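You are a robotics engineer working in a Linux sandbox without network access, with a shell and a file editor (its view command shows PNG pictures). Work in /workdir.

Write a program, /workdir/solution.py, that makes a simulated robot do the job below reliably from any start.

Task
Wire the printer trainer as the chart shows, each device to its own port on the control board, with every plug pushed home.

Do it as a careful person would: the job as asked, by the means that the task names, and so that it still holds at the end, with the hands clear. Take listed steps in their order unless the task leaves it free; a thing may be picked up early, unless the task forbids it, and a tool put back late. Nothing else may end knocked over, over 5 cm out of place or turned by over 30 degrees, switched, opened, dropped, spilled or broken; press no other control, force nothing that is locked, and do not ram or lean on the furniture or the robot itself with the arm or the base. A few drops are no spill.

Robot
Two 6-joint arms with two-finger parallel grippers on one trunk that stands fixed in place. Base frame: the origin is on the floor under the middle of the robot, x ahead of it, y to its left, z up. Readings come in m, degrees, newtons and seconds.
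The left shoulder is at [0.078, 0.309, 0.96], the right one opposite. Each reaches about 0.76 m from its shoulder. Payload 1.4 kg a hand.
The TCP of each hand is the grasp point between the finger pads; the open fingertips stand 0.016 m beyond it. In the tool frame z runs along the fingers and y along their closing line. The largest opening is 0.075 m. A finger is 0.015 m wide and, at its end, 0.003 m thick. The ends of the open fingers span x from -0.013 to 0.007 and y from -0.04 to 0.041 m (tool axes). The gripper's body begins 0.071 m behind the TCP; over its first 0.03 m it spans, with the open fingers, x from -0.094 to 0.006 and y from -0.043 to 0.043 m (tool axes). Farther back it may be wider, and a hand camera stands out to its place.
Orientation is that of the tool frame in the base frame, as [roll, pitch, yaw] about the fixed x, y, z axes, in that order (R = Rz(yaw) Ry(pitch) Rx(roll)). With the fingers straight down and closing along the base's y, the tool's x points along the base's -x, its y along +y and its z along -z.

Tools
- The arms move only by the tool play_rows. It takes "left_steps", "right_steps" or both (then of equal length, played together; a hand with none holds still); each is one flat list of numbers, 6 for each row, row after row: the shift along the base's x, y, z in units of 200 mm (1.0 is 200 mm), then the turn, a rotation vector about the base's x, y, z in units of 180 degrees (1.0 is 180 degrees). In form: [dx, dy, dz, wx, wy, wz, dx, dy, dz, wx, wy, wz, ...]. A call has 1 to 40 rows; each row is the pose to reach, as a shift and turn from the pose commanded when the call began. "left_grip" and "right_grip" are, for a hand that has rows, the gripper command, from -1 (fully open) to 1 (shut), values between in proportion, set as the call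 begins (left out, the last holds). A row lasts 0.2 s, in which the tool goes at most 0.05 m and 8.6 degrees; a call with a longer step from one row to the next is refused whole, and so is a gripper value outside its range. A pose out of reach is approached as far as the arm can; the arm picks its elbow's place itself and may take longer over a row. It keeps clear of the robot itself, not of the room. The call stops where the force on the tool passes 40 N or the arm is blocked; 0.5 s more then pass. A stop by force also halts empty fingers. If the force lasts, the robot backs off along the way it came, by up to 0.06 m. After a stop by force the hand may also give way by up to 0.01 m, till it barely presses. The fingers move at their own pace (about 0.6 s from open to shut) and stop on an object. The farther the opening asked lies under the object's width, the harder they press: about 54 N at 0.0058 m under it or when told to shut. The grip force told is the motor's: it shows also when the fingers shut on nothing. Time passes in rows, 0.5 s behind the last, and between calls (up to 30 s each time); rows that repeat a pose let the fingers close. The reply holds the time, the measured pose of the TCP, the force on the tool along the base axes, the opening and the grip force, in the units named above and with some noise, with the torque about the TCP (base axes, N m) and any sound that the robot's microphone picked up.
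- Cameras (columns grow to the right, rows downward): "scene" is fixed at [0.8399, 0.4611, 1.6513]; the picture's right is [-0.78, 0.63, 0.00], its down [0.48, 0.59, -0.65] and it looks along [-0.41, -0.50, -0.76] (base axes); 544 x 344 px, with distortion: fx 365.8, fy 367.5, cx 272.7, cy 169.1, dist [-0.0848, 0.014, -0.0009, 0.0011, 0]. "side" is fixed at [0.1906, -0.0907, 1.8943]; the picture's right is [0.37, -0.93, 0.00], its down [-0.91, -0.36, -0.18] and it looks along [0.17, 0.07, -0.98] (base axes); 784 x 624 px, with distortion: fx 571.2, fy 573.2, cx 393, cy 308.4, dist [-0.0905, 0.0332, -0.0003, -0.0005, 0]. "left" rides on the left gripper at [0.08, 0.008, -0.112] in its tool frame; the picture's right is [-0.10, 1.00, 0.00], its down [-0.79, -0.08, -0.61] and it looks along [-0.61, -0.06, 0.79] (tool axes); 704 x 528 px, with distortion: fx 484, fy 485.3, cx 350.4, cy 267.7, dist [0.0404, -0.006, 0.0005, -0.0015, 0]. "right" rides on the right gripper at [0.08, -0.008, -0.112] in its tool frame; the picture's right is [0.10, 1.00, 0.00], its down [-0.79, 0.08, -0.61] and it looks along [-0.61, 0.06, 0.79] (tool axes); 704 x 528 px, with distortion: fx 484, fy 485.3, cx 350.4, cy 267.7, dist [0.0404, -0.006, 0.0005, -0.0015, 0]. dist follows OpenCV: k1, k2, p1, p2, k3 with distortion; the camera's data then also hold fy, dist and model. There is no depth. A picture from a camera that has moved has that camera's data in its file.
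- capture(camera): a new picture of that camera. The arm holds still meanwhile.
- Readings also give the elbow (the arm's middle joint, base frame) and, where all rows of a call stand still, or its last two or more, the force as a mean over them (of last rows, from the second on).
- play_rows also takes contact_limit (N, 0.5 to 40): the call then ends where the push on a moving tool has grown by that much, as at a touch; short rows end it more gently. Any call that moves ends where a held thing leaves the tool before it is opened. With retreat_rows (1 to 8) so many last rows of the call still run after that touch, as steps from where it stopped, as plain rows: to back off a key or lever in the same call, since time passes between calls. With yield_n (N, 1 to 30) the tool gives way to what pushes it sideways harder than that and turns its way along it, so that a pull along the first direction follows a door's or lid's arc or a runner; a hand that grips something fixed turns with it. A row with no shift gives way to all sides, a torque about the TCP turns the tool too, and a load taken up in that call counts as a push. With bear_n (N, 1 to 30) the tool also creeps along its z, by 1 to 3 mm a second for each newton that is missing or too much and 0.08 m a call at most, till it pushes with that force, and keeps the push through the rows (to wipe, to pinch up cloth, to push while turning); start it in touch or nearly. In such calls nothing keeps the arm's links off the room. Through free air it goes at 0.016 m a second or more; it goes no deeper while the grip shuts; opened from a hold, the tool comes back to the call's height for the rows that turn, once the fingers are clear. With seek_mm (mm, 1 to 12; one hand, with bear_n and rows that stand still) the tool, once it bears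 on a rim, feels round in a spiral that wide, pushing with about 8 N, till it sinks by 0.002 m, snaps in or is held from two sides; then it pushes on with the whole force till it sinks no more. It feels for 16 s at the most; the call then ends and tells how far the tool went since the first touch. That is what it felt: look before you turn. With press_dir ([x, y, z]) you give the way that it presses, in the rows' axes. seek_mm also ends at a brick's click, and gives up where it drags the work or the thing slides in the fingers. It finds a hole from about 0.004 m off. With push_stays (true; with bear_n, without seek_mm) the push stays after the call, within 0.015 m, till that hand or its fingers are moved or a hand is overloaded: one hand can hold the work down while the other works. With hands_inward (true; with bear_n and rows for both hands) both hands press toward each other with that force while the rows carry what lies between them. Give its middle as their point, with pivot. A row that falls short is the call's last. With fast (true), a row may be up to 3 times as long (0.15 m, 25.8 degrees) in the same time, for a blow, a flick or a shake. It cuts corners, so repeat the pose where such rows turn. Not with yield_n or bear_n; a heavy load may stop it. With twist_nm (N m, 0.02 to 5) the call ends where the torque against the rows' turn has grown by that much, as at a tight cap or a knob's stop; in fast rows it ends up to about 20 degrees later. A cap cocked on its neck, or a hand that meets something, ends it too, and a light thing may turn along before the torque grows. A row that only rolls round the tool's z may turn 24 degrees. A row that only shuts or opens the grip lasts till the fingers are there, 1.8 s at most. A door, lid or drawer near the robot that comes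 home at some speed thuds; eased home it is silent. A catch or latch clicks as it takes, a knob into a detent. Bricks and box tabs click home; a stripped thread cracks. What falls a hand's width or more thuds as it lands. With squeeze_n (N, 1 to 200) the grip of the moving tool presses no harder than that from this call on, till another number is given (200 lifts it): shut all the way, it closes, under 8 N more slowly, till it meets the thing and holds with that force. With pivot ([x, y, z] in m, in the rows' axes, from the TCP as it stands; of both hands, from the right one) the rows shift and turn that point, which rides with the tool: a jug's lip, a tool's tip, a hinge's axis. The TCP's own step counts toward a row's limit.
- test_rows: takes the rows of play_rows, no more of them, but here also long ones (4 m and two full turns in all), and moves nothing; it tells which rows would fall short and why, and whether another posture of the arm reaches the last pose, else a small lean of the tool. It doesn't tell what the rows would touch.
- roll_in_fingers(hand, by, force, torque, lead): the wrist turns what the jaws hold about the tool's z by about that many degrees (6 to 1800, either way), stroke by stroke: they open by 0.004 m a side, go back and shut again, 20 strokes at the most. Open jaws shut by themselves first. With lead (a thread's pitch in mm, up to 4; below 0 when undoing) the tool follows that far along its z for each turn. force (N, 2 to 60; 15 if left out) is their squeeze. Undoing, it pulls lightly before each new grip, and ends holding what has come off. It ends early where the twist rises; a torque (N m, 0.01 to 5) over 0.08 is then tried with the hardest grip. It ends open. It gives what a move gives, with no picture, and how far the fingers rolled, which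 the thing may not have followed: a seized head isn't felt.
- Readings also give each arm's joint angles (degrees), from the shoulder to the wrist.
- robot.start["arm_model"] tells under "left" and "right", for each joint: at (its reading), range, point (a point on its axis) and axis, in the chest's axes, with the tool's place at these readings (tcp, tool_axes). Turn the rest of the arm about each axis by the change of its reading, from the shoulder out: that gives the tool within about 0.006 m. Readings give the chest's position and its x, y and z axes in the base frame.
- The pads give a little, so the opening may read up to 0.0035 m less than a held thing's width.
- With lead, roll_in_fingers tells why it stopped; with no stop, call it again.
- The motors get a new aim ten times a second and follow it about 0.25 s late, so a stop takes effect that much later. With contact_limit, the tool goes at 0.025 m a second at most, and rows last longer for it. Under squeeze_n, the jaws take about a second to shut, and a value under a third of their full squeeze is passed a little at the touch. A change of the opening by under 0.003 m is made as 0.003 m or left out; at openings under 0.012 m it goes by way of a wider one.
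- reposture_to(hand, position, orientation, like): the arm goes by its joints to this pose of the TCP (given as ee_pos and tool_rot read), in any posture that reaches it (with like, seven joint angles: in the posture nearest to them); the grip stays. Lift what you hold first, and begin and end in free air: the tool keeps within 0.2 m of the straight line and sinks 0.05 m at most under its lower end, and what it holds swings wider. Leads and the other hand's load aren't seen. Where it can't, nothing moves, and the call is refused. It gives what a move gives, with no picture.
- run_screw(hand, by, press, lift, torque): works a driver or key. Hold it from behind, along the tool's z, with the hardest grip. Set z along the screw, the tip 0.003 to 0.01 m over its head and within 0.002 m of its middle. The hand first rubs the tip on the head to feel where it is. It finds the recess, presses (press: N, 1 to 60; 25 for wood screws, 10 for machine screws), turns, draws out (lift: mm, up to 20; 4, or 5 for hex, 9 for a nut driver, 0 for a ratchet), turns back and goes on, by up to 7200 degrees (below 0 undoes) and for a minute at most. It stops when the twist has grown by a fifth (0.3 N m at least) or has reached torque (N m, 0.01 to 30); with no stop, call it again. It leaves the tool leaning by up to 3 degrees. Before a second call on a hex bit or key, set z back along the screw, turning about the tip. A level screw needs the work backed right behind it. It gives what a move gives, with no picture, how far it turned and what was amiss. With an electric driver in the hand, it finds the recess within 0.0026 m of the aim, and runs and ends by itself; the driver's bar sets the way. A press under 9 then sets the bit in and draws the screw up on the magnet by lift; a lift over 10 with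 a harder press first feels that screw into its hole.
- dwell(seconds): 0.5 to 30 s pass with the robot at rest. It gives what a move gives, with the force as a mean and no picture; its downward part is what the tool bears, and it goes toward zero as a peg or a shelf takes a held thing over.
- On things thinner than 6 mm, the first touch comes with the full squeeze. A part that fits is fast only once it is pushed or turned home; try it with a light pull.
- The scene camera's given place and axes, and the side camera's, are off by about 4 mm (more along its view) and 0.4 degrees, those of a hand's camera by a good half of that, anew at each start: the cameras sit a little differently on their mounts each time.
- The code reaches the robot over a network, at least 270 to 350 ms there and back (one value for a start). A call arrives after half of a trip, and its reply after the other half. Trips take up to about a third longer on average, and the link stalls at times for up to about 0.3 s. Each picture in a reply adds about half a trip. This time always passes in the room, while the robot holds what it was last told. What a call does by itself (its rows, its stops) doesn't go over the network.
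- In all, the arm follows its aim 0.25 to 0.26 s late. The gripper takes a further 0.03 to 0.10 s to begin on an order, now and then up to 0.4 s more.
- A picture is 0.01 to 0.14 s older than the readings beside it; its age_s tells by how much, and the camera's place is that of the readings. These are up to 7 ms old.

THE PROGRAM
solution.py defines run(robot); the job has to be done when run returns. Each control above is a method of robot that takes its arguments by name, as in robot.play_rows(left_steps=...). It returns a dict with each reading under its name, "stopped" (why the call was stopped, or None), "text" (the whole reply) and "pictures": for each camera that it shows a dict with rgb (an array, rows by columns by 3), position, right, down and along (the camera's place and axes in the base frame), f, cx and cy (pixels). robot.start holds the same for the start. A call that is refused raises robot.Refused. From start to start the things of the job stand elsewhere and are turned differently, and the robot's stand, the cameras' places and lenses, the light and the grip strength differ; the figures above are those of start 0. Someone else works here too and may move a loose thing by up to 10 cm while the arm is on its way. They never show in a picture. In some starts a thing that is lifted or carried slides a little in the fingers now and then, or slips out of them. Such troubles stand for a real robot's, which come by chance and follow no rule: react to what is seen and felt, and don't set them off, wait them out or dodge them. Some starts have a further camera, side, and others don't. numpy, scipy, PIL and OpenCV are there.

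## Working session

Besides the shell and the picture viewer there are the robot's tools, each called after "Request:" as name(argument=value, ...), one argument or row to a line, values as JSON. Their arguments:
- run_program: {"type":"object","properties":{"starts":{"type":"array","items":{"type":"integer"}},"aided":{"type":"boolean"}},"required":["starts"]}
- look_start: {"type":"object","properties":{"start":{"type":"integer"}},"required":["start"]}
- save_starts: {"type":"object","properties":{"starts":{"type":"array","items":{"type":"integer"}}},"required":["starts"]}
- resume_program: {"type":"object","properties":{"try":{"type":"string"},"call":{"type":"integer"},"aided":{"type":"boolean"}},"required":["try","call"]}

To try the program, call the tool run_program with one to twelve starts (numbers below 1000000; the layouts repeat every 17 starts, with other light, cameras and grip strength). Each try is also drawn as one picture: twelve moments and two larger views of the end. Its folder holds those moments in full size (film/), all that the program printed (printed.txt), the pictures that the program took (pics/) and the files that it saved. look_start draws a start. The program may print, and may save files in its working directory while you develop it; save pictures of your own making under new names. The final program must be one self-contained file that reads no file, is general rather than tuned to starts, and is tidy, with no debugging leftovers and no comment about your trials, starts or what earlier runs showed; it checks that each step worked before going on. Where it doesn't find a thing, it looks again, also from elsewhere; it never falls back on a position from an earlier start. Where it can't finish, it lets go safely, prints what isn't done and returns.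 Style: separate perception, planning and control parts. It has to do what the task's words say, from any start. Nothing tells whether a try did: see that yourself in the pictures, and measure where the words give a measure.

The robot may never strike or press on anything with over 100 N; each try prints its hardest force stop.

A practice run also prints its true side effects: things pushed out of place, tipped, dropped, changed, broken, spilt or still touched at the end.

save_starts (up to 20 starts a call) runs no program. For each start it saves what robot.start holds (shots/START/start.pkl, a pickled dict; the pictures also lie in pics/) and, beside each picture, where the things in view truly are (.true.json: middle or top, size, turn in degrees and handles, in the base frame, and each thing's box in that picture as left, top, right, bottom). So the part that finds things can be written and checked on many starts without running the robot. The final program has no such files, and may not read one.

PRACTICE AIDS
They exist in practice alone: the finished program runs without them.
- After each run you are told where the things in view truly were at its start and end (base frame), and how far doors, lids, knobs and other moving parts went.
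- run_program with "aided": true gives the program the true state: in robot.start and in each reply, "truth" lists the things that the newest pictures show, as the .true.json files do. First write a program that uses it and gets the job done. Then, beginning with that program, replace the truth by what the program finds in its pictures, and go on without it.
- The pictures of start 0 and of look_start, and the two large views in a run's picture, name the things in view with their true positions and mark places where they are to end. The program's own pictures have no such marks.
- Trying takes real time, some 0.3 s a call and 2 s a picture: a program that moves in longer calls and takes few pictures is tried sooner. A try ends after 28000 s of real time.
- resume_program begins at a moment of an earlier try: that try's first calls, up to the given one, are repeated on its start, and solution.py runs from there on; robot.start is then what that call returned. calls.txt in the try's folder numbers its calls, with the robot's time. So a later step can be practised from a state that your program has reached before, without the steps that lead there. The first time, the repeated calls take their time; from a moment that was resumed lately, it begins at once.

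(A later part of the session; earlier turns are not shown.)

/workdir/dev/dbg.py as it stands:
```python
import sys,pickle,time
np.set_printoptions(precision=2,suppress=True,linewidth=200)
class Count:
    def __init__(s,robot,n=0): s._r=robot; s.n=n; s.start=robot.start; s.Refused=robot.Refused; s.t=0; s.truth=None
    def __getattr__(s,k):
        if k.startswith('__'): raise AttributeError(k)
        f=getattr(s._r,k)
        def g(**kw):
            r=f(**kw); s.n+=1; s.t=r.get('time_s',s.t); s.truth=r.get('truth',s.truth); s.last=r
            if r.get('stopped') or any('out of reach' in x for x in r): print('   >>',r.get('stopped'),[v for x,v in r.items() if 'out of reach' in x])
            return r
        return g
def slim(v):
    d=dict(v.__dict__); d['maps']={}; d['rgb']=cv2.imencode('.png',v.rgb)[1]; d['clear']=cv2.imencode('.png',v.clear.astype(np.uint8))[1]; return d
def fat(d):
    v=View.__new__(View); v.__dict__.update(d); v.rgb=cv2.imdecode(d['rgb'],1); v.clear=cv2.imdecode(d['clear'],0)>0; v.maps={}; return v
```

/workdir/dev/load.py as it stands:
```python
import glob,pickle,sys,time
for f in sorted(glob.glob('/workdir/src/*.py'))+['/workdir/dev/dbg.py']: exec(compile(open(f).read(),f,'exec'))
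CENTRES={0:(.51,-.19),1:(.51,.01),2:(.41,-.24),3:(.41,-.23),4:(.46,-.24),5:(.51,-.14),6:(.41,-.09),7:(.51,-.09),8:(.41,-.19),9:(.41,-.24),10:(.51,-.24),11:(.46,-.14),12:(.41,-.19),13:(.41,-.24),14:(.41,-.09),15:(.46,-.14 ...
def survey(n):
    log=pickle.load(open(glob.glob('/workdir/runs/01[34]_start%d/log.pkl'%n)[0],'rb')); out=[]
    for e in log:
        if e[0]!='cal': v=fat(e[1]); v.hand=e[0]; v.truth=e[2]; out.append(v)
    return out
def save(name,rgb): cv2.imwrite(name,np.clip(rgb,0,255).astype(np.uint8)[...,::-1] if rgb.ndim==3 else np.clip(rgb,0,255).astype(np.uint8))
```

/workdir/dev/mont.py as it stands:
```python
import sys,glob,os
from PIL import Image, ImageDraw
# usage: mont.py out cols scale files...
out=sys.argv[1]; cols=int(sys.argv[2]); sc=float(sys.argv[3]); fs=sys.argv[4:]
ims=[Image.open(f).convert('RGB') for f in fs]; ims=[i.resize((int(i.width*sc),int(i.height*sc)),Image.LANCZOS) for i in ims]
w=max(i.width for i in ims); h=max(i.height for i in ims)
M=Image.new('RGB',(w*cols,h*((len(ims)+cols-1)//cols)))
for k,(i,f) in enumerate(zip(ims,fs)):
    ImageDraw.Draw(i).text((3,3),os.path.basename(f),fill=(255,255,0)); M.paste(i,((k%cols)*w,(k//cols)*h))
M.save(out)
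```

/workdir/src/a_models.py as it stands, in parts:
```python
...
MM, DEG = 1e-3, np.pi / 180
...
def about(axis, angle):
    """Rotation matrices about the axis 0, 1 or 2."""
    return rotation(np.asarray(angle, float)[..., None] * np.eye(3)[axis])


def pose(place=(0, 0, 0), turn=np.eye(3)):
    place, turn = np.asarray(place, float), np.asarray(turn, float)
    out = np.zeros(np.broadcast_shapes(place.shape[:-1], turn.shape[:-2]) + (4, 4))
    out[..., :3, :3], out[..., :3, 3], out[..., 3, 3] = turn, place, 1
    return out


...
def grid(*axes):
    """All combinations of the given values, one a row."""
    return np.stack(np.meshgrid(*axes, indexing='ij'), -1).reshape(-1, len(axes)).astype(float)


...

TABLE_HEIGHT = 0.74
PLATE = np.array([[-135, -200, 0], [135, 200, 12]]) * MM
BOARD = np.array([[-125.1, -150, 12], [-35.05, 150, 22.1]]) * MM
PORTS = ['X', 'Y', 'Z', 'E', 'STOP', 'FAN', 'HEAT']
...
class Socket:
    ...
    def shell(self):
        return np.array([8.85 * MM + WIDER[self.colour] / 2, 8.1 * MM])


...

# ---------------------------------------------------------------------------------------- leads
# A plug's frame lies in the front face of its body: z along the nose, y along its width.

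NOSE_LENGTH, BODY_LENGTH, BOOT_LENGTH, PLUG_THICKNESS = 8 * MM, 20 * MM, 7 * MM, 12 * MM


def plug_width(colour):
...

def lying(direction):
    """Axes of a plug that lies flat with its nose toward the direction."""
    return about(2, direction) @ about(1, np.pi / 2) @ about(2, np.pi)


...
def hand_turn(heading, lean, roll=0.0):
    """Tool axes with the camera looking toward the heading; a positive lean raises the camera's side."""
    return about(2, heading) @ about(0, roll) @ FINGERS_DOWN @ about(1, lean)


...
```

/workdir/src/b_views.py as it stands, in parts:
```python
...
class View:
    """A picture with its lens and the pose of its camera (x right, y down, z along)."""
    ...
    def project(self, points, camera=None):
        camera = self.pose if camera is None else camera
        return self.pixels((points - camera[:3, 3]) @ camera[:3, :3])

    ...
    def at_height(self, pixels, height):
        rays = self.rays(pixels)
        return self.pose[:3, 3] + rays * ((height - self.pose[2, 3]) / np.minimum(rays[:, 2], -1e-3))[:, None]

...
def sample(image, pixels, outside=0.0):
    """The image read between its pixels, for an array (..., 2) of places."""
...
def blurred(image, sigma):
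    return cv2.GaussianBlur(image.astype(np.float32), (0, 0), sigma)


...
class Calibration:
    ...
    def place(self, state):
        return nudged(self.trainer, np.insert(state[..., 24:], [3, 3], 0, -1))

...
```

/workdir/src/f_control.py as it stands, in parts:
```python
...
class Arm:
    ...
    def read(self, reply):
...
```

```bash
cd /workdir; for s in 0 2 11; do echo == $s; grep -v "^view\|trim\|hover\|shut\|left \[\|^wall\| over " runs/018_start$s/out.txt | sed 's/np.float64(\([-0-9]*\)\.[0-9]*)/\1/g; s/\.0,/,/g; s/\.0\]/]/g' | cut -c1-150; done; echo == 4; grep "TRIAL\|OK\|MISS\|pull\|touch\|>>" runs/018_start4/out.txt | cut -c1-100; grep -h trim runs/018_start4/out.txt | head -20
```

```text
== 0
[ 0.51 -0.19  0.74]
down 14 t 29.0 err [-4.17 -1.47  1.08] [ 0.37  0.46 -0.31] gap 0.032 F [-1.7  0.7  5.5] 
   in hand [-0.99  0.3  12.64] -23.0 90 [74, -105]
   in hand [-8.52  0.05 16.61] 0.0 21 [57, 15]
pinch [ -89.92 -187.21   29.17]
   in hand [-8.54 -0.18 15.81] 1.0 20 [54, 14]
   touch [-0.04  0.46 -0.85] [ 0.05  2.   17.2 ] [-3.3 -0.6  2.6]
   push [-3.54 -1.59 -6.82] [ 0.4  0.2 25.7]
   MISS [ 0.05  2.   17.2 ]
   touch [-0.17 -1.6  -1.02] [ 0.05  0.   17.2 ] [-4.1 -0.2  2.8]
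   push [ -4.43  -2.41 -14.11] [ 0.1 -1.  22.4]
   OK [0.05 0.   9.2 ]
SIDE 54 seated [([-21, -178, 29], 22, 26), ([23, -110, 38], 1, 1)]
SIDE 58 drawn [([-22, -165, 26], 18, 46), ([23, -110, 38], 1, 1)]
SIDE 64 released [([-22, -164, 24], 9, 58), ([23, -110, 38], 1, 1)]
down 71 t 135.9 err [-2.13 -0.1   3.84] [ 0.14  0.31 -0.01] gap 0.032 F [-3.3  3.1  5.9] 
   in hand [-3.45 -0.31 13.55] 0.0 90 [74, -105]
   in hand [-10.56   0.04  15.37] 0.0 14 [50, 22]
pinch [ -91.83 -188.33   27.94]
   in hand [-10.66   0.63  14.31] 1.0 13 [47, 21]
   touch [ 0.24 -0.32 -0.02] [ 0.1   2.   17.25] [-0.6 -0.2  1.7]
   push [-1.95 -0.92 -4.5 ] [ 0.3  0.3 24.9]
   MISS [ 0.1   2.   17.25]
   touch [1.37 0.59 0.07] [ 1.1   0.   17.25] [-2.2 -0.7  2.9]
   push [ -0.84   0.64 -11.33] [-1.6 -0.1 22.4]
   OK [0.1  0.   9.25]
SIDE 111 seated [([-19, -159, 22], 7, 90), ([23, -110, 38], 1, 1), ([-56, 0, 44], 1, 1), ([-30, -207, 15], -10, 58)]
SIDE 115 drawn [([-19, -159, 22], 7, 90), ([23, -110, 38], 1, 1), ([-56, 0, 44], 1, 1), ([-30, -214, 9], -12, 65)]
SIDE 121 released [([-19, -159, 22], 7, 90), ([23, -110, 38], 1, 1), ([-56, 0, 44], 1, 1), ([-31, -214, 10], -14, 64)]
== 2
[ 0.41 -0.24  0.74]
down 14 t 26.0 err [-2.15 -2.13  2.94] [-0.06  0.15 -0.61] gap 0.0319 F [-1.3 -1.   8. ] 
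   in hand [ 2.6   4.41 15.05] -1.0 90 [75, -104]
   in hand [ 2.8   3.65 11.64] -1.0 53 [88, -17]
pinch [ -89.8  -185.27   28.86]
   in hand [ 2.23  0.6  10.33] 1.0 66 [99, -32]
   touch [-0.53  0.99 -0.9 ] [-0.9  -2.   17.25] [0.1 0.7 3.4]
   push [ -4.56  -8.87 -14.3 ] [ 1.1  1.3 20. ]
   MISS [-4.9  -7.    8.25]
   touch [-1.46  0.44 -2.23] [ 4.1   5.   16.25] [-2.2  1.5  1.5]
   push [ -3.12  -7.92 -12.31] [ 1.4  0.9 22.2]
   MISS [ 2.1   1.   10.25]
   touch [-1.9  -0.63 -1.82] [ 1.1   3.   16.25] [-1.3  0.8  2. ]
   push [ -3.67  -9.44 -12.24] [ 0.2  1.1 21.6]
   MISS [-0.9  -1.   10.25]
   touch [-1.61  0.8  -0.34] [ 2.1   5.   17.25] [-0.9  0.   1.9]
   push [ -4.64  -8.7  -12.07] [ 0.6  0.3 21.6]
   MISS [-0.9  -1.   10.25]
   touch [-2.05  0.34 -1.56] [ 2.1   6.   16.25] [-0.4  0.   3. ]
   push [ -3.73 -10.2  -12.51] [ 0.   1.1 22.9]
   MISS [ 0.1   0.   10.25]
SIDE 91 seated [([-63, -186, 20], -42, 94), ([-20, -267, 6], -65, 90), ([-56, 0, 45], 0, 129), ([43, -251, 6], -112, 89)]
SIDE 95 drawn [([-63, -186, 20], -42, 94), ([-20, -267, 6], -65, 90), ([-46, 2, 44], -19, 117), ([43, -251, 6], -113, 89)]
SIDE 101 released [([-63, -186, 20], -42, 94), ([-20, -267, 6], -65, 90), ([-46, 2, 44], -19, 117), ([43, -251, 6], -113, 89)]
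down 108 t 189.7 err [0.11 2.2  3.69] [ 0.47  0.4  -0.07] gap 0.0319 F [ 0.2 -0.9  5.2] 
   in hand [41.9  40.88 55.71] -44.0 91 [73, -104]
   in hand [19.51 46.31  3.66] -77.0 87 [114, -40]
pinch [ -92.37 -181.35   27.49]
   in hand [72.06 45.07 31.02] -70.0 86 [114, -42]
   >> stopped in row 8 (right hand): the arm was blocked (hand on something outside); the commanded pose is now the measured one []
   >> stopped in row 6 (right hand): the force on the tool passed its limit at 40 N (the readings are from after the stop); the commanded pose is now 
   touch [ 94.56 -58.67 -17.  ] [-69.95 -51.    -9.8 ] [ 3.7 -3.6 -0.9]
   push [ 91.15 -61.74 -30.01] [ 7.9 -3.7 23.5]
   MISS [-69.95 -51.    -9.8 ]
   touch [-0.15  1.71  4.47] [-69.95 -51.    -9.8 ] [-6.6  3.1  9. ]
   push [ 5.71 -0.32 -4.22] [-2.7  0.1 25.4]
   MISS [-69.95 -51.    -9.8 ]
   touch [-0.13  0.04 -2.92] [-69.95 -51.    -9.8 ] [-5.7  1.6  1.7]
   push [ 77.51 -18.75 -86.86] [ 1.6 -0.8  2.9]
   MISS [-69.95 -51.    -9.8 ]
Traceback (most recent call last):
  File "solution.py", line 719, in run
    H2=put(H,seat)
  File "solution.py", line 692, in put
    a.line(shifted(T,[0,0,0.03]),hold=0); Th=shifted(T,[0,0,0.014]); a.line(Th,step=0.005); a.relax(); look('over'); rep(' over',Th)
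    ~~~~~~^^^^^^^^^^^^^^^^^^^^^^^^^^^^^^
  File "solution.py", line 588, in line
    return self.follow(self.posture(nudged(start, np.outer(np.arange(1, count + 1) / count, change))), **options)
                       ~~~~~~~~~~~~^^^^^^^^^^^^^^^^^^^^^^^^^^^^^^^^^^^^^^^^^^^^^^^^^^^^^^^^^^^^^^^^^^
  File "solution.py", line 528, in posture
    raise Setback('a pose is out of reach')
<run_path>.Setback: a pose is out of reach

== 11
[ 0.46 -0.14  0.74]
down 14 t 26.9 err [-1.45 -1.3  -0.86] [ 0.05  0.35 -0.33] gap 0.032 F [-0.9 -0.8  5.1] 
   in hand [ 3.63 -0.23 12.13] -30.0 90 [75, -104]
   in hand [-7.61 -0.87 12.97] 0.0 9 [45, 27]
pinch [ -89.1  -185.13   29.88]
   in hand [-5.92 -1.91 14.48] 0.0 12 [47, 23]
   touch [-0.99 -0.05 -1.52] [-0.9  -1.   16.25] [-1.1  0.   2.3]
   push [-5.74 -1.58 -5.82] [-0.8 -1.  26.5]
   MISS [-0.9  -1.   16.25]
   touch [-1.81  0.52 -1.72] [ 0.1  -1.   16.25] [-0.8 -0.4  3.1]
   push [-4.72 -2.33 -4.9 ] [-0.5 -0.2 26.5]
   MISS [ 0.1  -1.   16.25]
   touch [-0.76  1.51  0.05] [ 0.1   2.   17.25] [-0.8 -0.7  2.1]
   push [-4.97 -0.34 -4.56] [ 2.1 -0.8 26.5]
   MISS [ 0.1   1.   16.25]
   touch [-2.78  0.26 -1.96] [-1.9  -2.   16.25] [-1.1 -0.9  3.1]
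   push [-6.34 -3.62 -5.54] [-0.3 -0.7 25.9]
   MISS [-1.9  -1.   16.25]
   touch [-2.51 -0.25 -1.88] [ 0.1   0.   16.25] [-1.6 -0.6  3.7]
   push [-5.74 -3.69 -5.62] [-1.1 -0.4 25.9]
   MISS [ 0.1   0.   16.25]
SIDE 91 seated [([-56, 0, 51], -180, 24), ([-80, -238, 8], 176, 79), ([-63, -218, 6], -16, 90)]
SIDE 95 drawn [([-7, 5, 20], 35, 90), ([-80, -238, 10], -163, 82), ([-60, -219, 6], -15, 90)]
SIDE 101 released [([-7, 5, 20], 35, 90), ([-80, -238, 10], -163, 82), ([-60, -219, 6], -15, 90)]
down 108 t 197.5 err [0.15 1.11 3.47] [0.38 0.06 0.22] gap 0.032 F [-0.6  1.5  5.2] 
   in hand [-2.3   0.28 15.21] -17.0 89 [74, -103]
   in hand [-9.6  -0.27 20.06] 0.0 8 [44, 28]
pinch [ -89.64 -188.29   30.3 ]
   in hand [-9.3  -0.53 19.76] 1.0 6 [41, 29]
   touch [ 0.1  -0.13 -0.72] [ 1.05 -2.   17.2 ] [ 1.  -0.6  1.7]
   push [-3.03  2.22 -4.13] [ 0.1 -0.2 26. ]
   MISS [ 1.05 -2.   16.2 ]
   touch [-0.27  1.35 -0.23] [ 0.05  1.   18.2 ] [ 1.1 -0.9  1.6]
   push [ -1.25   2.56 -10.75] [ 0.  -2.2 23.8]
   OK [0.05 0.   9.2 ]
SIDE 148 seated [([-8, 3, 19], 39, 90), ([-59, -221, 10], -129, 86), ([23, -110, 38], 0, 1), ([5, -209, 14], -4, 54)]
SIDE 152 drawn [([-8, 3, 19], 39, 90), ([-59, -221, 10], -129, 86), ([23, -110, 38], 0, 1), ([6, -210, 13], 3, 65)]
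SIDE 158 released [([-8, 3, 19], 39, 90), ([-59, -221, 10], -129, 86), ([23, -110, 38], 0, 1), ([6, -210, 13], 3, 65)]
== 4
   touch [-0.66  1.61 -0.22] [-0.95  0.   17.2 ] [-1.8 -0.5  2.9]
   OK [0.05 0.   9.2 ]
pull True
   touch [ 0.57  0.31 -1.28] [-0.95  0.   17.2 ] [-0.7  0.3  2.4]
   OK [0.05 0.   9.2 ]
pull True
TRIAL (0, 1, 0)
   touch [ 0.11 -1.29 -0.62] [ 0.05  0.   16.2 ] [-2.5 -0.2  4.3]
   OK [0.05 0.   9.2 ]
TRIAL (0, -1, 0)
   touch [-0.29  0.03 -0.66] [ 1.05  0.   16.2 ] [0.  0.  3.3]
   OK [0.05 0.   8.2 ]
TRIAL (1.5, 0, 0)
   touch [0.28 0.96 1.02] [ 2.05  1.   18.2 ] [ 0.  -0.9  2.5]
   OK [0.05 0.   9.2 ]
TRIAL (-1.5, 0, 0)
   touch [ 0.93 -0.22 -0.16] [ 0.05  0.   17.2 ] [1.3 0.4 2.4]
   OK [0.05 0.   8.2 ]
TRIAL (0, 2, 0)
   touch [-1.1   0.17 -0.82] [ 0.05  2.   17.2 ] [-2.4  1.5  3.7]
   MISS [ 0.05  2.   16.2 ]
TRIAL (0, -2, 0)
   touch [-1.04  1.43 -1.24] [ 0.05  0.   16.2 ] [-2.5  0.9  3.2]
   >> stopped in row 8 (right hand): the force on the tool passed its limit at 40 N (the readings ar
   OK [0.05 0.   9.2 ]
TRIAL (0.01, 0, 0)
   touch [-1.   -0.28 -1.  ] [ 0.05  0.   17.2 ] [-2.1  0.2  2.5]
   OK [0.05 0.   9.2 ]
   touch [-1.2   0.34 -1.51] [-2.9   0.   17.25] [-3.  -0.3  3.6]
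   MISS [-2.9   0.   16.25]
   touch [-1.04  1.36 -1.31] [ 0.1   1.   17.25] [-0.4  0.   2.8]
   OK [0.1  0.   9.25]
      trim [-0.52  0.94] [ 0.4  -0.85] [-0.51  0.38]
      trim [-0.26  1.37] [-0.16 -0.73] [-0.69  0.56]
      trim [0.18 0.7 ] [ 0.38 -0.49] [1.22 0.74]
      trim [-0.26  0.19] [ 0.16 -0.19] [-0.59  0.92]
      trim [-0.23  0.45] [ 0.1  -0.16] [-0.69  1.04]
      trim [-0.6   0.28] [-0.22  0.4 ] [-0.61  1.13]
      trim [ 0.56 -0.  ] [-0.01 -0.03] [ 0.97 -0.  ]
      trim [ 0.12 -0.  ] [ 0.42 -0.01] [ 0.98 -0.  ]
      trim [-0.68  0.11] [0.07 0.12] [-0.47  0.95]
      trim [-0.18  0.  ] [-0.3 -0. ] [-0.52 -0.  ]
      trim [-1.47 -0.48] [0.32 0.02] [-0.31 -1.24]
      trim [-0.    0.32] [-0.21  0.07] [-0.    0.95]
      trim [ 0.2  -0.18] [ 0.43 -0.05] [ 1.35 -1.26]
      trim [-0.28 -0.  ] [0.09 0.03] [-0.49 -0.  ]
      trim [-0.18 -0.16] [-0.13  0.12] [-0.54 -1.23]
      trim [-0.78 -0.24] [-0.01 -0.04] [-0.3 -1.3]
      trim [0.37 0.  ] [-0.1  -0.01] [ 1.02 -0.  ]
      trim [0.27 0.  ] [-0.12  0.02] [ 1.09 -0.  ]
      trim [-0.97 -0.92] [-0.54 -0.06] [-0.7  -1.28]
      trim [1.02 0.27] [-0.46 -0.19] [0.46 0.53]
```

```bash
cd /workdir && fs=""; for s in 0 4 11; do for n in $(grep "SIDE.*released" runs/018_start$s/out.txt | awk '{print $2}'); do python3 - <<E
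import glob,re
calls=open('/workdir/runs/018_start$s/calls.txt').read().splitlines()
caps=[l for l in calls if 'capture' in l]
pics=sorted(f for f in glob.glob('/workdir/runs/018_start$s/pics/*.png') if not f.split('/')[-1].startswith('000'))
nums=[int(re.findall(r'\d+',l)[0]) for l in caps]
i=min(range(len(nums)),key=lambda k:abs(nums[k]-$n)); print(' '.join(pics[i-1:i+2]))
E
done; done > /tmp/fs.txt; cat /tmp/fs.txt | head -3; python3 dev/mont.py /tmp/m.png 3 0.85 $(sed -n '1p;2p;4p;5p' /tmp/fs.txt)
```

```text
/workdir/runs/018_start0/pics/082_right.png /workdir/runs/018_start0/pics/083_side.png /workdir/runs/018_start0/pics/085_right.png
/workdir/runs/018_start0/pics/150_right.png /workdir/runs/018_start0/pics/151_side.png /workdir/runs/018_start0/pics/153_right.png
/workdir/runs/018_start4/pics/206_right.png /workdir/runs/018_start4/pics/207_side.png /workdir/runs/018_start4/pics/210_right.png
```

View /tmp/m.png

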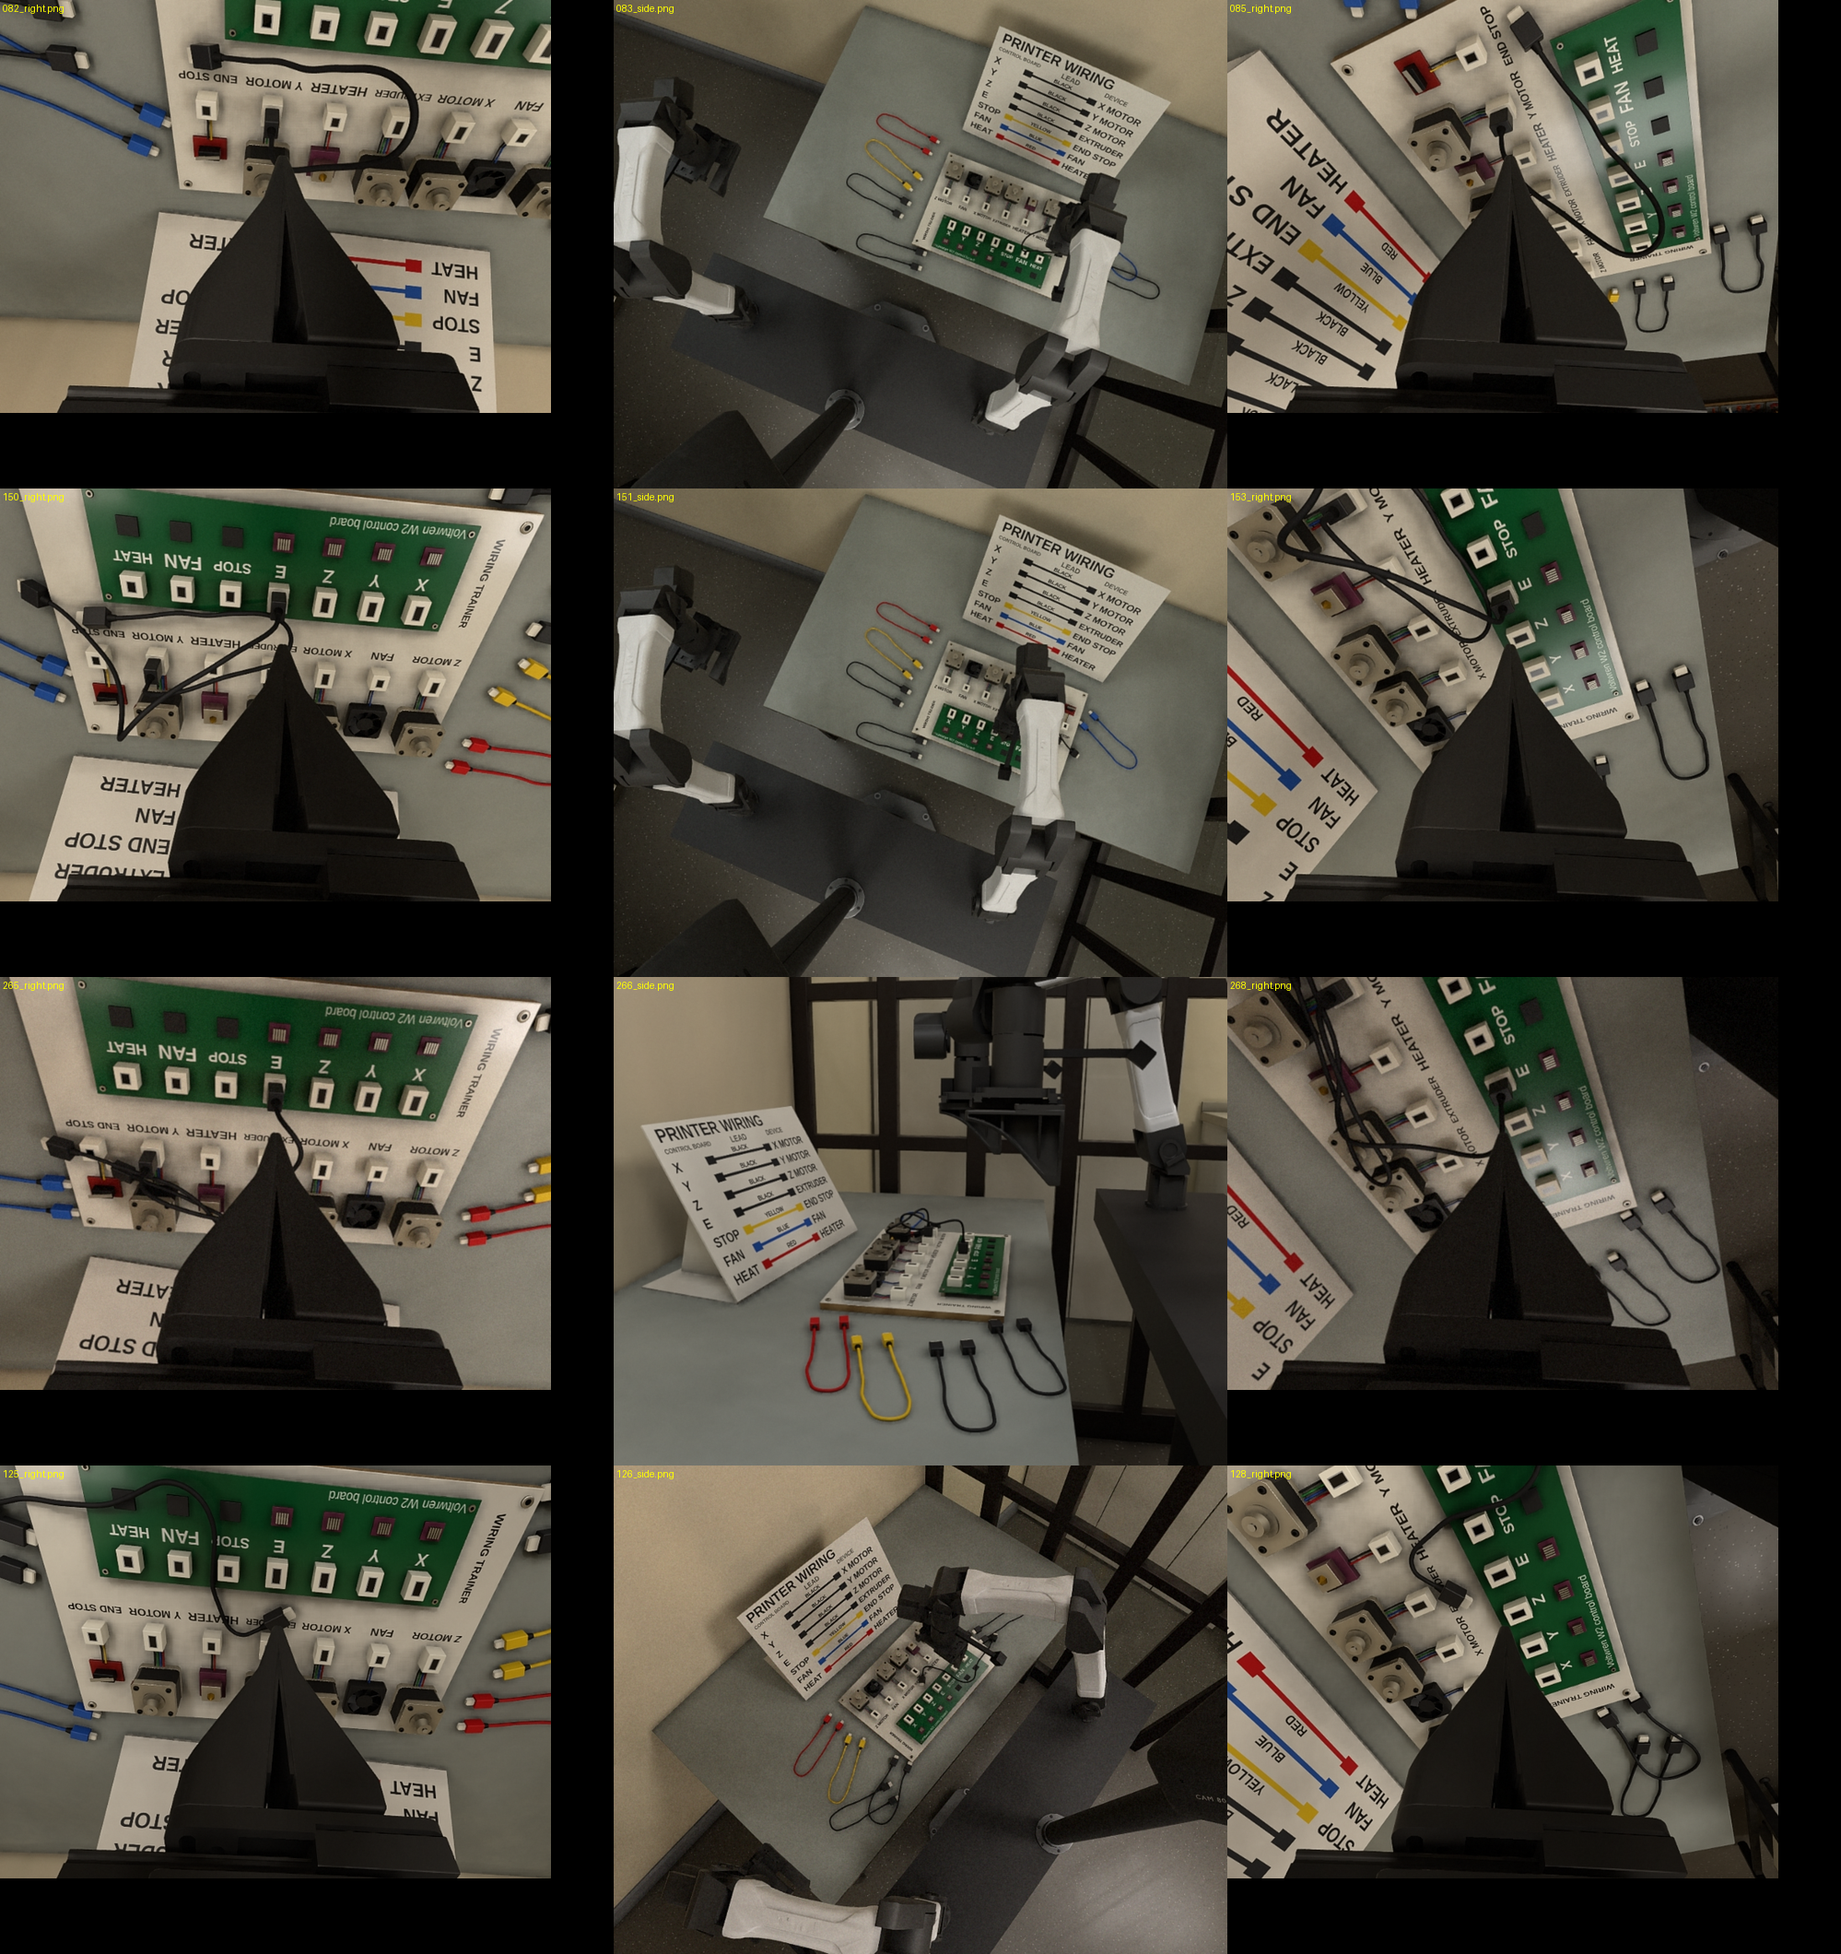

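```bash
cd /workdir && python3 - <<'E'
p='src/a_models.py'; s=open(p).read()
s=s.replace('''# ---------------------------------------------------------------------------------------- leads
''','''def fixtures(sockets):
    """The trainer's solid parts: (box, the colour of lead that it could be taken for)."""
    def part(near, far, y, half, top, colour=None):
        return np.array([[near, y - half, 12], [far, y + half, top]]) * MM, colour

    parts = [(PLATE, None), (BOARD, None)]
    for socket in sockets:
        (x, y, top), (long, short) = socket.mouth / MM, socket.shell() / MM
        parts.append(part(x - long, x + long, y, short, top))
        if socket.name.startswith('port'):
            parts.append(part(-108, -92, y, 8, 31 if socket.colour == 'black' else 25, 'black'))
        elif socket.colour == 'black':
            parts += [part(60, 102.5, y, 21, 47, 'black'), part(75, 87, y, 6, 62)]
        else:
            parts += {'blue': [part(61, 102, y, 20, 23, 'black')], 'red': [part(61, 90, y, 15, 34, 'black')],
                      'yellow': [part(61, 86, y, 16, 14, 'red'), part(71, 83, y, 12, 26, 'black')]}[socket.colour]
    return parts


# ---------------------------------------------------------------------------------------- leads
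''')
open(p,'w').write(s)
E
cat > /tmp/a.py <<'E'
exec(open('/workdir/dev/load.py').read())
BL=np.vstack([grid(np.arange(-120,0,10),[-185,-170,-160,160,190],[12]),grid([-24,-14],np.arange(-190,191,10),[12])])*MM
def vals(v,P):
    px=v.project(P); ok=(sample(v.clear,px)>0.99)&((P-v.pose[:3,3])@v.pose[:3,2]>0.05); return sample(blurred(v.rgb,0.8),px[ok])
allv={}
for n in range(13):
    V=survey(n); B=np.r_[CENTRES[n],0.74]
    for hand in ('right','left'):
        W=[np.median(vals(v,BL),0) for v in V if v.hand==hand and len(vals(v,BL))>15]; w=np.median(W,0)
        if n%3==0: print(n,hand,w.round(),(np.array(W)[:,1]/w[1]))
        for v in V:
            if v.hand!=hand or not v.registered: continue
            for t in v.truth:
                if 'plug' in t['name']:
                    c=np.array(t['centre'])-B; R=lying((t['yaw']+90)*DEG)
                    for k,P in ((t['name'],c+grid([-4,0,4],[-3,3],[-6,0,4])*MM@R.T),('nose',c+np.array([[0,0,14]])*MM@R.T)):
                        allv.setdefault(k,[]).append(vals(v,P)/w)
            allv.setdefault('pcb',[]).append(vals(v,grid([-88,-41],np.arange(-140,141,40),[22])*MM)/w)
            allv.setdefault('table',[]).append(vals(v,grid([-170,160],np.arange(-140,141,40),[0])*MM)/w)
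            allv.setdefault('plate',[]).append(vals(v,BL)/w)
for k,x in allv.items():
    x=np.vstack(x)+0.02; p=[1,5,25,50,75,95,99]; print(k,len(x),'\n  V',np.percentile(x.max(1),p),'\n  g/r',np.percentile(np.log(x[:,1]/x[:,0]),p),'\n  g/b',np.percentile(np.log(x[:,1]/x[:,2]),p))
E
python3 /tmp/a.py
```

```text
0 right [180. 168. 146.] [1.03 1.03 0.88 1.01 0.99 1.04 0.97 0.91]
0 left [188. 177. 150.] [1.05 0.91 1.02 0.95 1.1  1.22 0.95 0.98]
3 right [180. 173. 158.] [0.94 1.   1.11 1.03 1.   1.   1.02]
3 left [172. 158. 138.] [1.06 0.98 1.09 1.01 1.15 0.95 0.99 0.99]
6 right [127. 121. 103.] [1.03 1.08 0.97 1.08 1.05 0.89 0.89 0.82]
6 left [185. 166. 141.] [0.95 0.98 1.02 1.04 1.09 0.98 1.06 0.9 ]
9 right [185. 178. 167.] [0.96 1.03 1.09 0.97 1.16 1.05 0.93 0.97]
9 left [201. 191. 175.] [1.02 0.91 1.   1.06 1.13 0.94 1.   0.91]
12 right [162. 150. 136.] [0.99 1.06 0.98 1.1  1.01 1.16 0.99 0.98]
12 left [196. 184. 170.] [0.97 0.97 1.12 1.02 1.09 0.9  1.11 0.98]
black plug 6558 
  V [0.11 0.17 0.24 0.28 0.33 0.51 1.02] 
  g/r [-0.07 -0.05 -0.02 -0.    0.01  0.04  0.05] 
  g/b [-0.11 -0.09 -0.07 -0.05 -0.02  0.04  0.11]
nose 479 
  V [0.26 0.65 1.   1.07 1.16 1.28 1.35] 
  g/r [-0.04 -0.01  0.    0.01  0.01  0.02  0.05] 
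  g/b [-0.04 -0.02 -0.01 -0.    0.01  0.04  0.16]
yellow plug 1549 
  V [0.4  0.71 1.   1.08 1.16 1.23 1.28] 
  g/r [-0.2  -0.19 -0.17 -0.16 -0.15 -0.09  0.01] 
  g/b [0.01 0.49 1.41 1.6  1.74 1.99 2.26]
pcb 1154 
  V [0.29 0.34 0.39 0.44 0.5  0.76 1.08] 
  g/r [0.07 0.16 0.41 0.72 1.   1.38 1.65] 
  g/b [-0.05  0.02  0.26  0.45  0.54  0.66  0.74]
table 1190 
  V [0.34 0.4  0.54 0.62 0.69 0.79 0.87] 
  g/r [-0.04 -0.    0.03  0.04  0.05  0.05  0.06] 
  g/b [-0.04 -0.03 -0.02 -0.    0.01  0.09  0.17]
plate 10153 
  V [0.67 0.78 0.94 1.03 1.1  1.22 1.32] 
  g/r [-0.02 -0.02 -0.01  0.    0.01  0.02  0.06] 
  g/b [-0.06 -0.03 -0.01  0.    0.01  0.03  0.08]
```

```bash
cd /workdir && python3 - <<'E'
p='src/a_models.py'; s=open(p).read()
s=s.replace('''TABLE_HEIGHT = 0.74
''','''TABLE_HEIGHT = 0.74
TABLE = np.array([[-220, -570, -30], [420, 570, 0]]) * MM
''')
s=s.replace('''def lying(direction):
    """Axes of a plug that lies flat with its nose toward the direction."""
    return about(2, direction) @ about(1, np.pi / 2) @ about(2, np.pi)
''','''def plug_turn(direction, dip=0.0, roll=0.0):
    """Axes of a plug whose nose points toward the direction, and down by the dip."""
    return about(2, direction) @ about(1, np.pi / 2 + np.asarray(dip)) @ about(2, np.pi + np.asarray(roll))


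def plug_middle(frame):
    return frame[..., :3, 3] - frame[..., :3, 2] * BODY_LENGTH / 2


def plug_tail(frame):
    return frame[..., :3, 3] - frame[..., :3, 2] * (BODY_LENGTH + BOOT_LENGTH)


def seated(socket, heading=np.pi / 2):
    """Pose of a plug that is home; it fits at headings of plus and minus a right angle."""
    return pose(socket.mouth, hand_turn(heading, 0.0))


# ---------------------------------------------------------------------------------------- chart
# The chart is a tent card.  Its frame lies in the middle of its lower edge: y to the left, z up the face.

CHART_SIZE, CHART_SLOPE = np.array([420, 232]) * MM, 55 * DEG


def chart_frame(place):
    """Frames for places (..., 3): x, y and yaw."""
    return pose(place * [1, 1, 0], about(2, place[..., 2]) @ about(1, np.pi / 2 - CHART_SLOPE))


class Relief:
    """Heights over the table, as a map."""
    STEP, LOW, SHAPE = 2 * MM, np.array([-0.5, -0.8]), (500, 800)

    def __init__(self, solids):
        self.map = np.zeros(self.SHAPE, np.float32)
        for solid in sorted(solids, key=lambda points: points[:, 2].max()):
            cells = np.round((solid[:, :2] - self.LOW) / self.STEP).astype(np.int32)
            cv2.fillConvexPoly(self.map, cv2.convexHull(np.ascontiguousarray(cells[:, ::-1])), float(solid[:, 2].max()))
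        self.widened = {0: self.map}

    def clearance(self, points, margin=0):
        """How far points are above whatever lies within the margin around them."""
        cells = round(margin / self.STEP)
        if cells not in self.widened:
            self.widened[cells] = cv2.dilate(self.map, cv2.getStructuringElement(cv2.MORPH_ELLIPSE, (2 * cells + 1,) * 2))
        index = np.clip((points[..., :2] - self.LOW) / self.STEP + 0.5, 0, np.array(self.SHAPE) - 1).astype(int)
        return points[..., 2] - self.widened[cells][index[..., 0], index[..., 1]]
''')
s=s.replace("NOSE_LENGTH, BODY_LENGTH, BOOT_LENGTH, PLUG_THICKNESS = 8 * MM, 20 * MM, 7 * MM, 12 * MM\n","NOSE_LENGTH, BODY_LENGTH, BOOT_LENGTH, PLUG_THICKNESS = 8 * MM, 20 * MM, 7 * MM, 12 * MM\nCABLE_LENGTH, CABLE_RADIUS = 0.33, 2 * MM\n")
open(p,'w').write(s)
E
cat > /tmp/a.py <<'E'
exec(open('/workdir/dev/load.py').read())
import json
for n in (0,4):
  st=pickle.load(open('/workdir/shots/%d/start.pkl'%n,'rb')); v=View(st['pictures']['side']); save('/tmp/s%d.png'%n,v.rgb)
# chart corners in start 0 side view
st=pickle.load(open('/workdir/shots/0/start.pkl','rb')); v=View(st['pictures']['side']); B=np.r_[CENTRES[0],0.74]
bl,br,tl,tr=np.array([[446,164],[625,247],[492,33],[711,130]],float)
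b=v.at_height([bl,br],0.74)-B; print(b,norm(b[0]-b[1]))
for h in np.arange(0.14,0.24,0.01):
    t=v.at_height([tl,tr],0.74+h)-B; print(round(h,2),norm(t[0]-t[1]).round(4),(t-b).round(3).tolist())
E
python3 /tmp/a.py
```

```text
[[ 0.22  0.19  0.  ]
 [ 0.19 -0.23  0.  ]] 0.4223089856804242
0.14 0.4787 [[0.24, 0.002, 0.14], [0.237, -0.054, 0.14]]
0.15 0.4739 [[0.232, 0.001, 0.15], [0.23, -0.05, 0.15]]
0.16 0.4692 [[0.224, 0.0, 0.16], [0.223, -0.047, 0.16]]
0.17 0.4645 [[0.217, -0.001, 0.17], [0.215, -0.043, 0.17]]
0.18 0.4598 [[0.209, -0.002, 0.18], [0.208, -0.039, 0.18]]
0.19 0.4551 [[0.201, -0.002, 0.19], [0.201, -0.035, 0.19]]
0.2 0.4503 [[0.194, -0.003, 0.2], [0.193, -0.031, 0.2]]
0.21 0.4456 [[0.186, -0.004, 0.21], [0.186, -0.028, 0.21]]
0.22 0.4409 [[0.178, -0.005, 0.22], [0.179, -0.024, 0.22]]
0.23 0.4362 [[0.171, -0.006, 0.23], [0.171, -0.02, 0.23]]
```

```bash
cd /workdir; ls; ls src dev runs | head -100; wc -l src/*.py dev/*.py
```

```text
dev
pics
runs
shots
solution.py
src
start0
dev:
base.py
bot2.py
cam.py
crop.py
dbg.py
e1.py
e10.py
e11.py
e12.py
e13.py
e2.py
e3.py
e4.py
e5.py
e6.py
e7.py
e8.py
e9.py
kin.py
load.py
mk.sh
mk2.sh
mont.py
rig.py
t1.py
t2.py
t3.py
t4.py
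t5.py
t6.py
t7.py
t8.py
t9.py
track.py
trainers.pkl
util.py

runs:
002_start0
003_start0
004_start0
004_start17
005_start0
006_start0
007_start0
008_start0
009_start0
010_start0
011_start0
012_start0
013_start0
013_start1
013_start2
013_start3
014_start10
014_start11
014_start12
014_start4
014_start5
014_start6
014_start7
014_start8
014_start9
015_start0
015_start4
016_start0
016_start4
017_start0
017_start11
017_start2
017_start4
017_start8
018_start0
018_start11
018_start2
018_start4

src:
a_models.py
b_views.py
f_control.py
  292 src/a_models.py
  254 src/b_views.py
  144 src/f_control.py
   39 dev/base.py
   32 dev/bot2.py
   17 dev/cam.py
    7 dev/crop.py
   16 dev/dbg.py
   13 dev/e1.py
   26 dev/e10.py
   84 dev/e11.py
   20 dev/e12.py
   95 dev/e13.py
   15 dev/e2.py
   14 dev/e3.py
   19 dev/e4.py
   22 dev/e5.py
   24 dev/e6.py
   16 dev/e7.py
   18 dev/e8.py
   31 dev/e9.py
   35 dev/kin.py
    9 dev/load.py
   10 dev/mont.py
  101 dev/rig.py
   18 dev/t1.py
   14 dev/t2.py
   16 dev/t3.py
   20 dev/t4.py
   13 dev/t5.py
   24 dev/t6.py
   24 dev/t7.py
   24 dev/t8.py
   10 dev/t9.py
   70 dev/track.py
   22 dev/util.py
 1608 total
```

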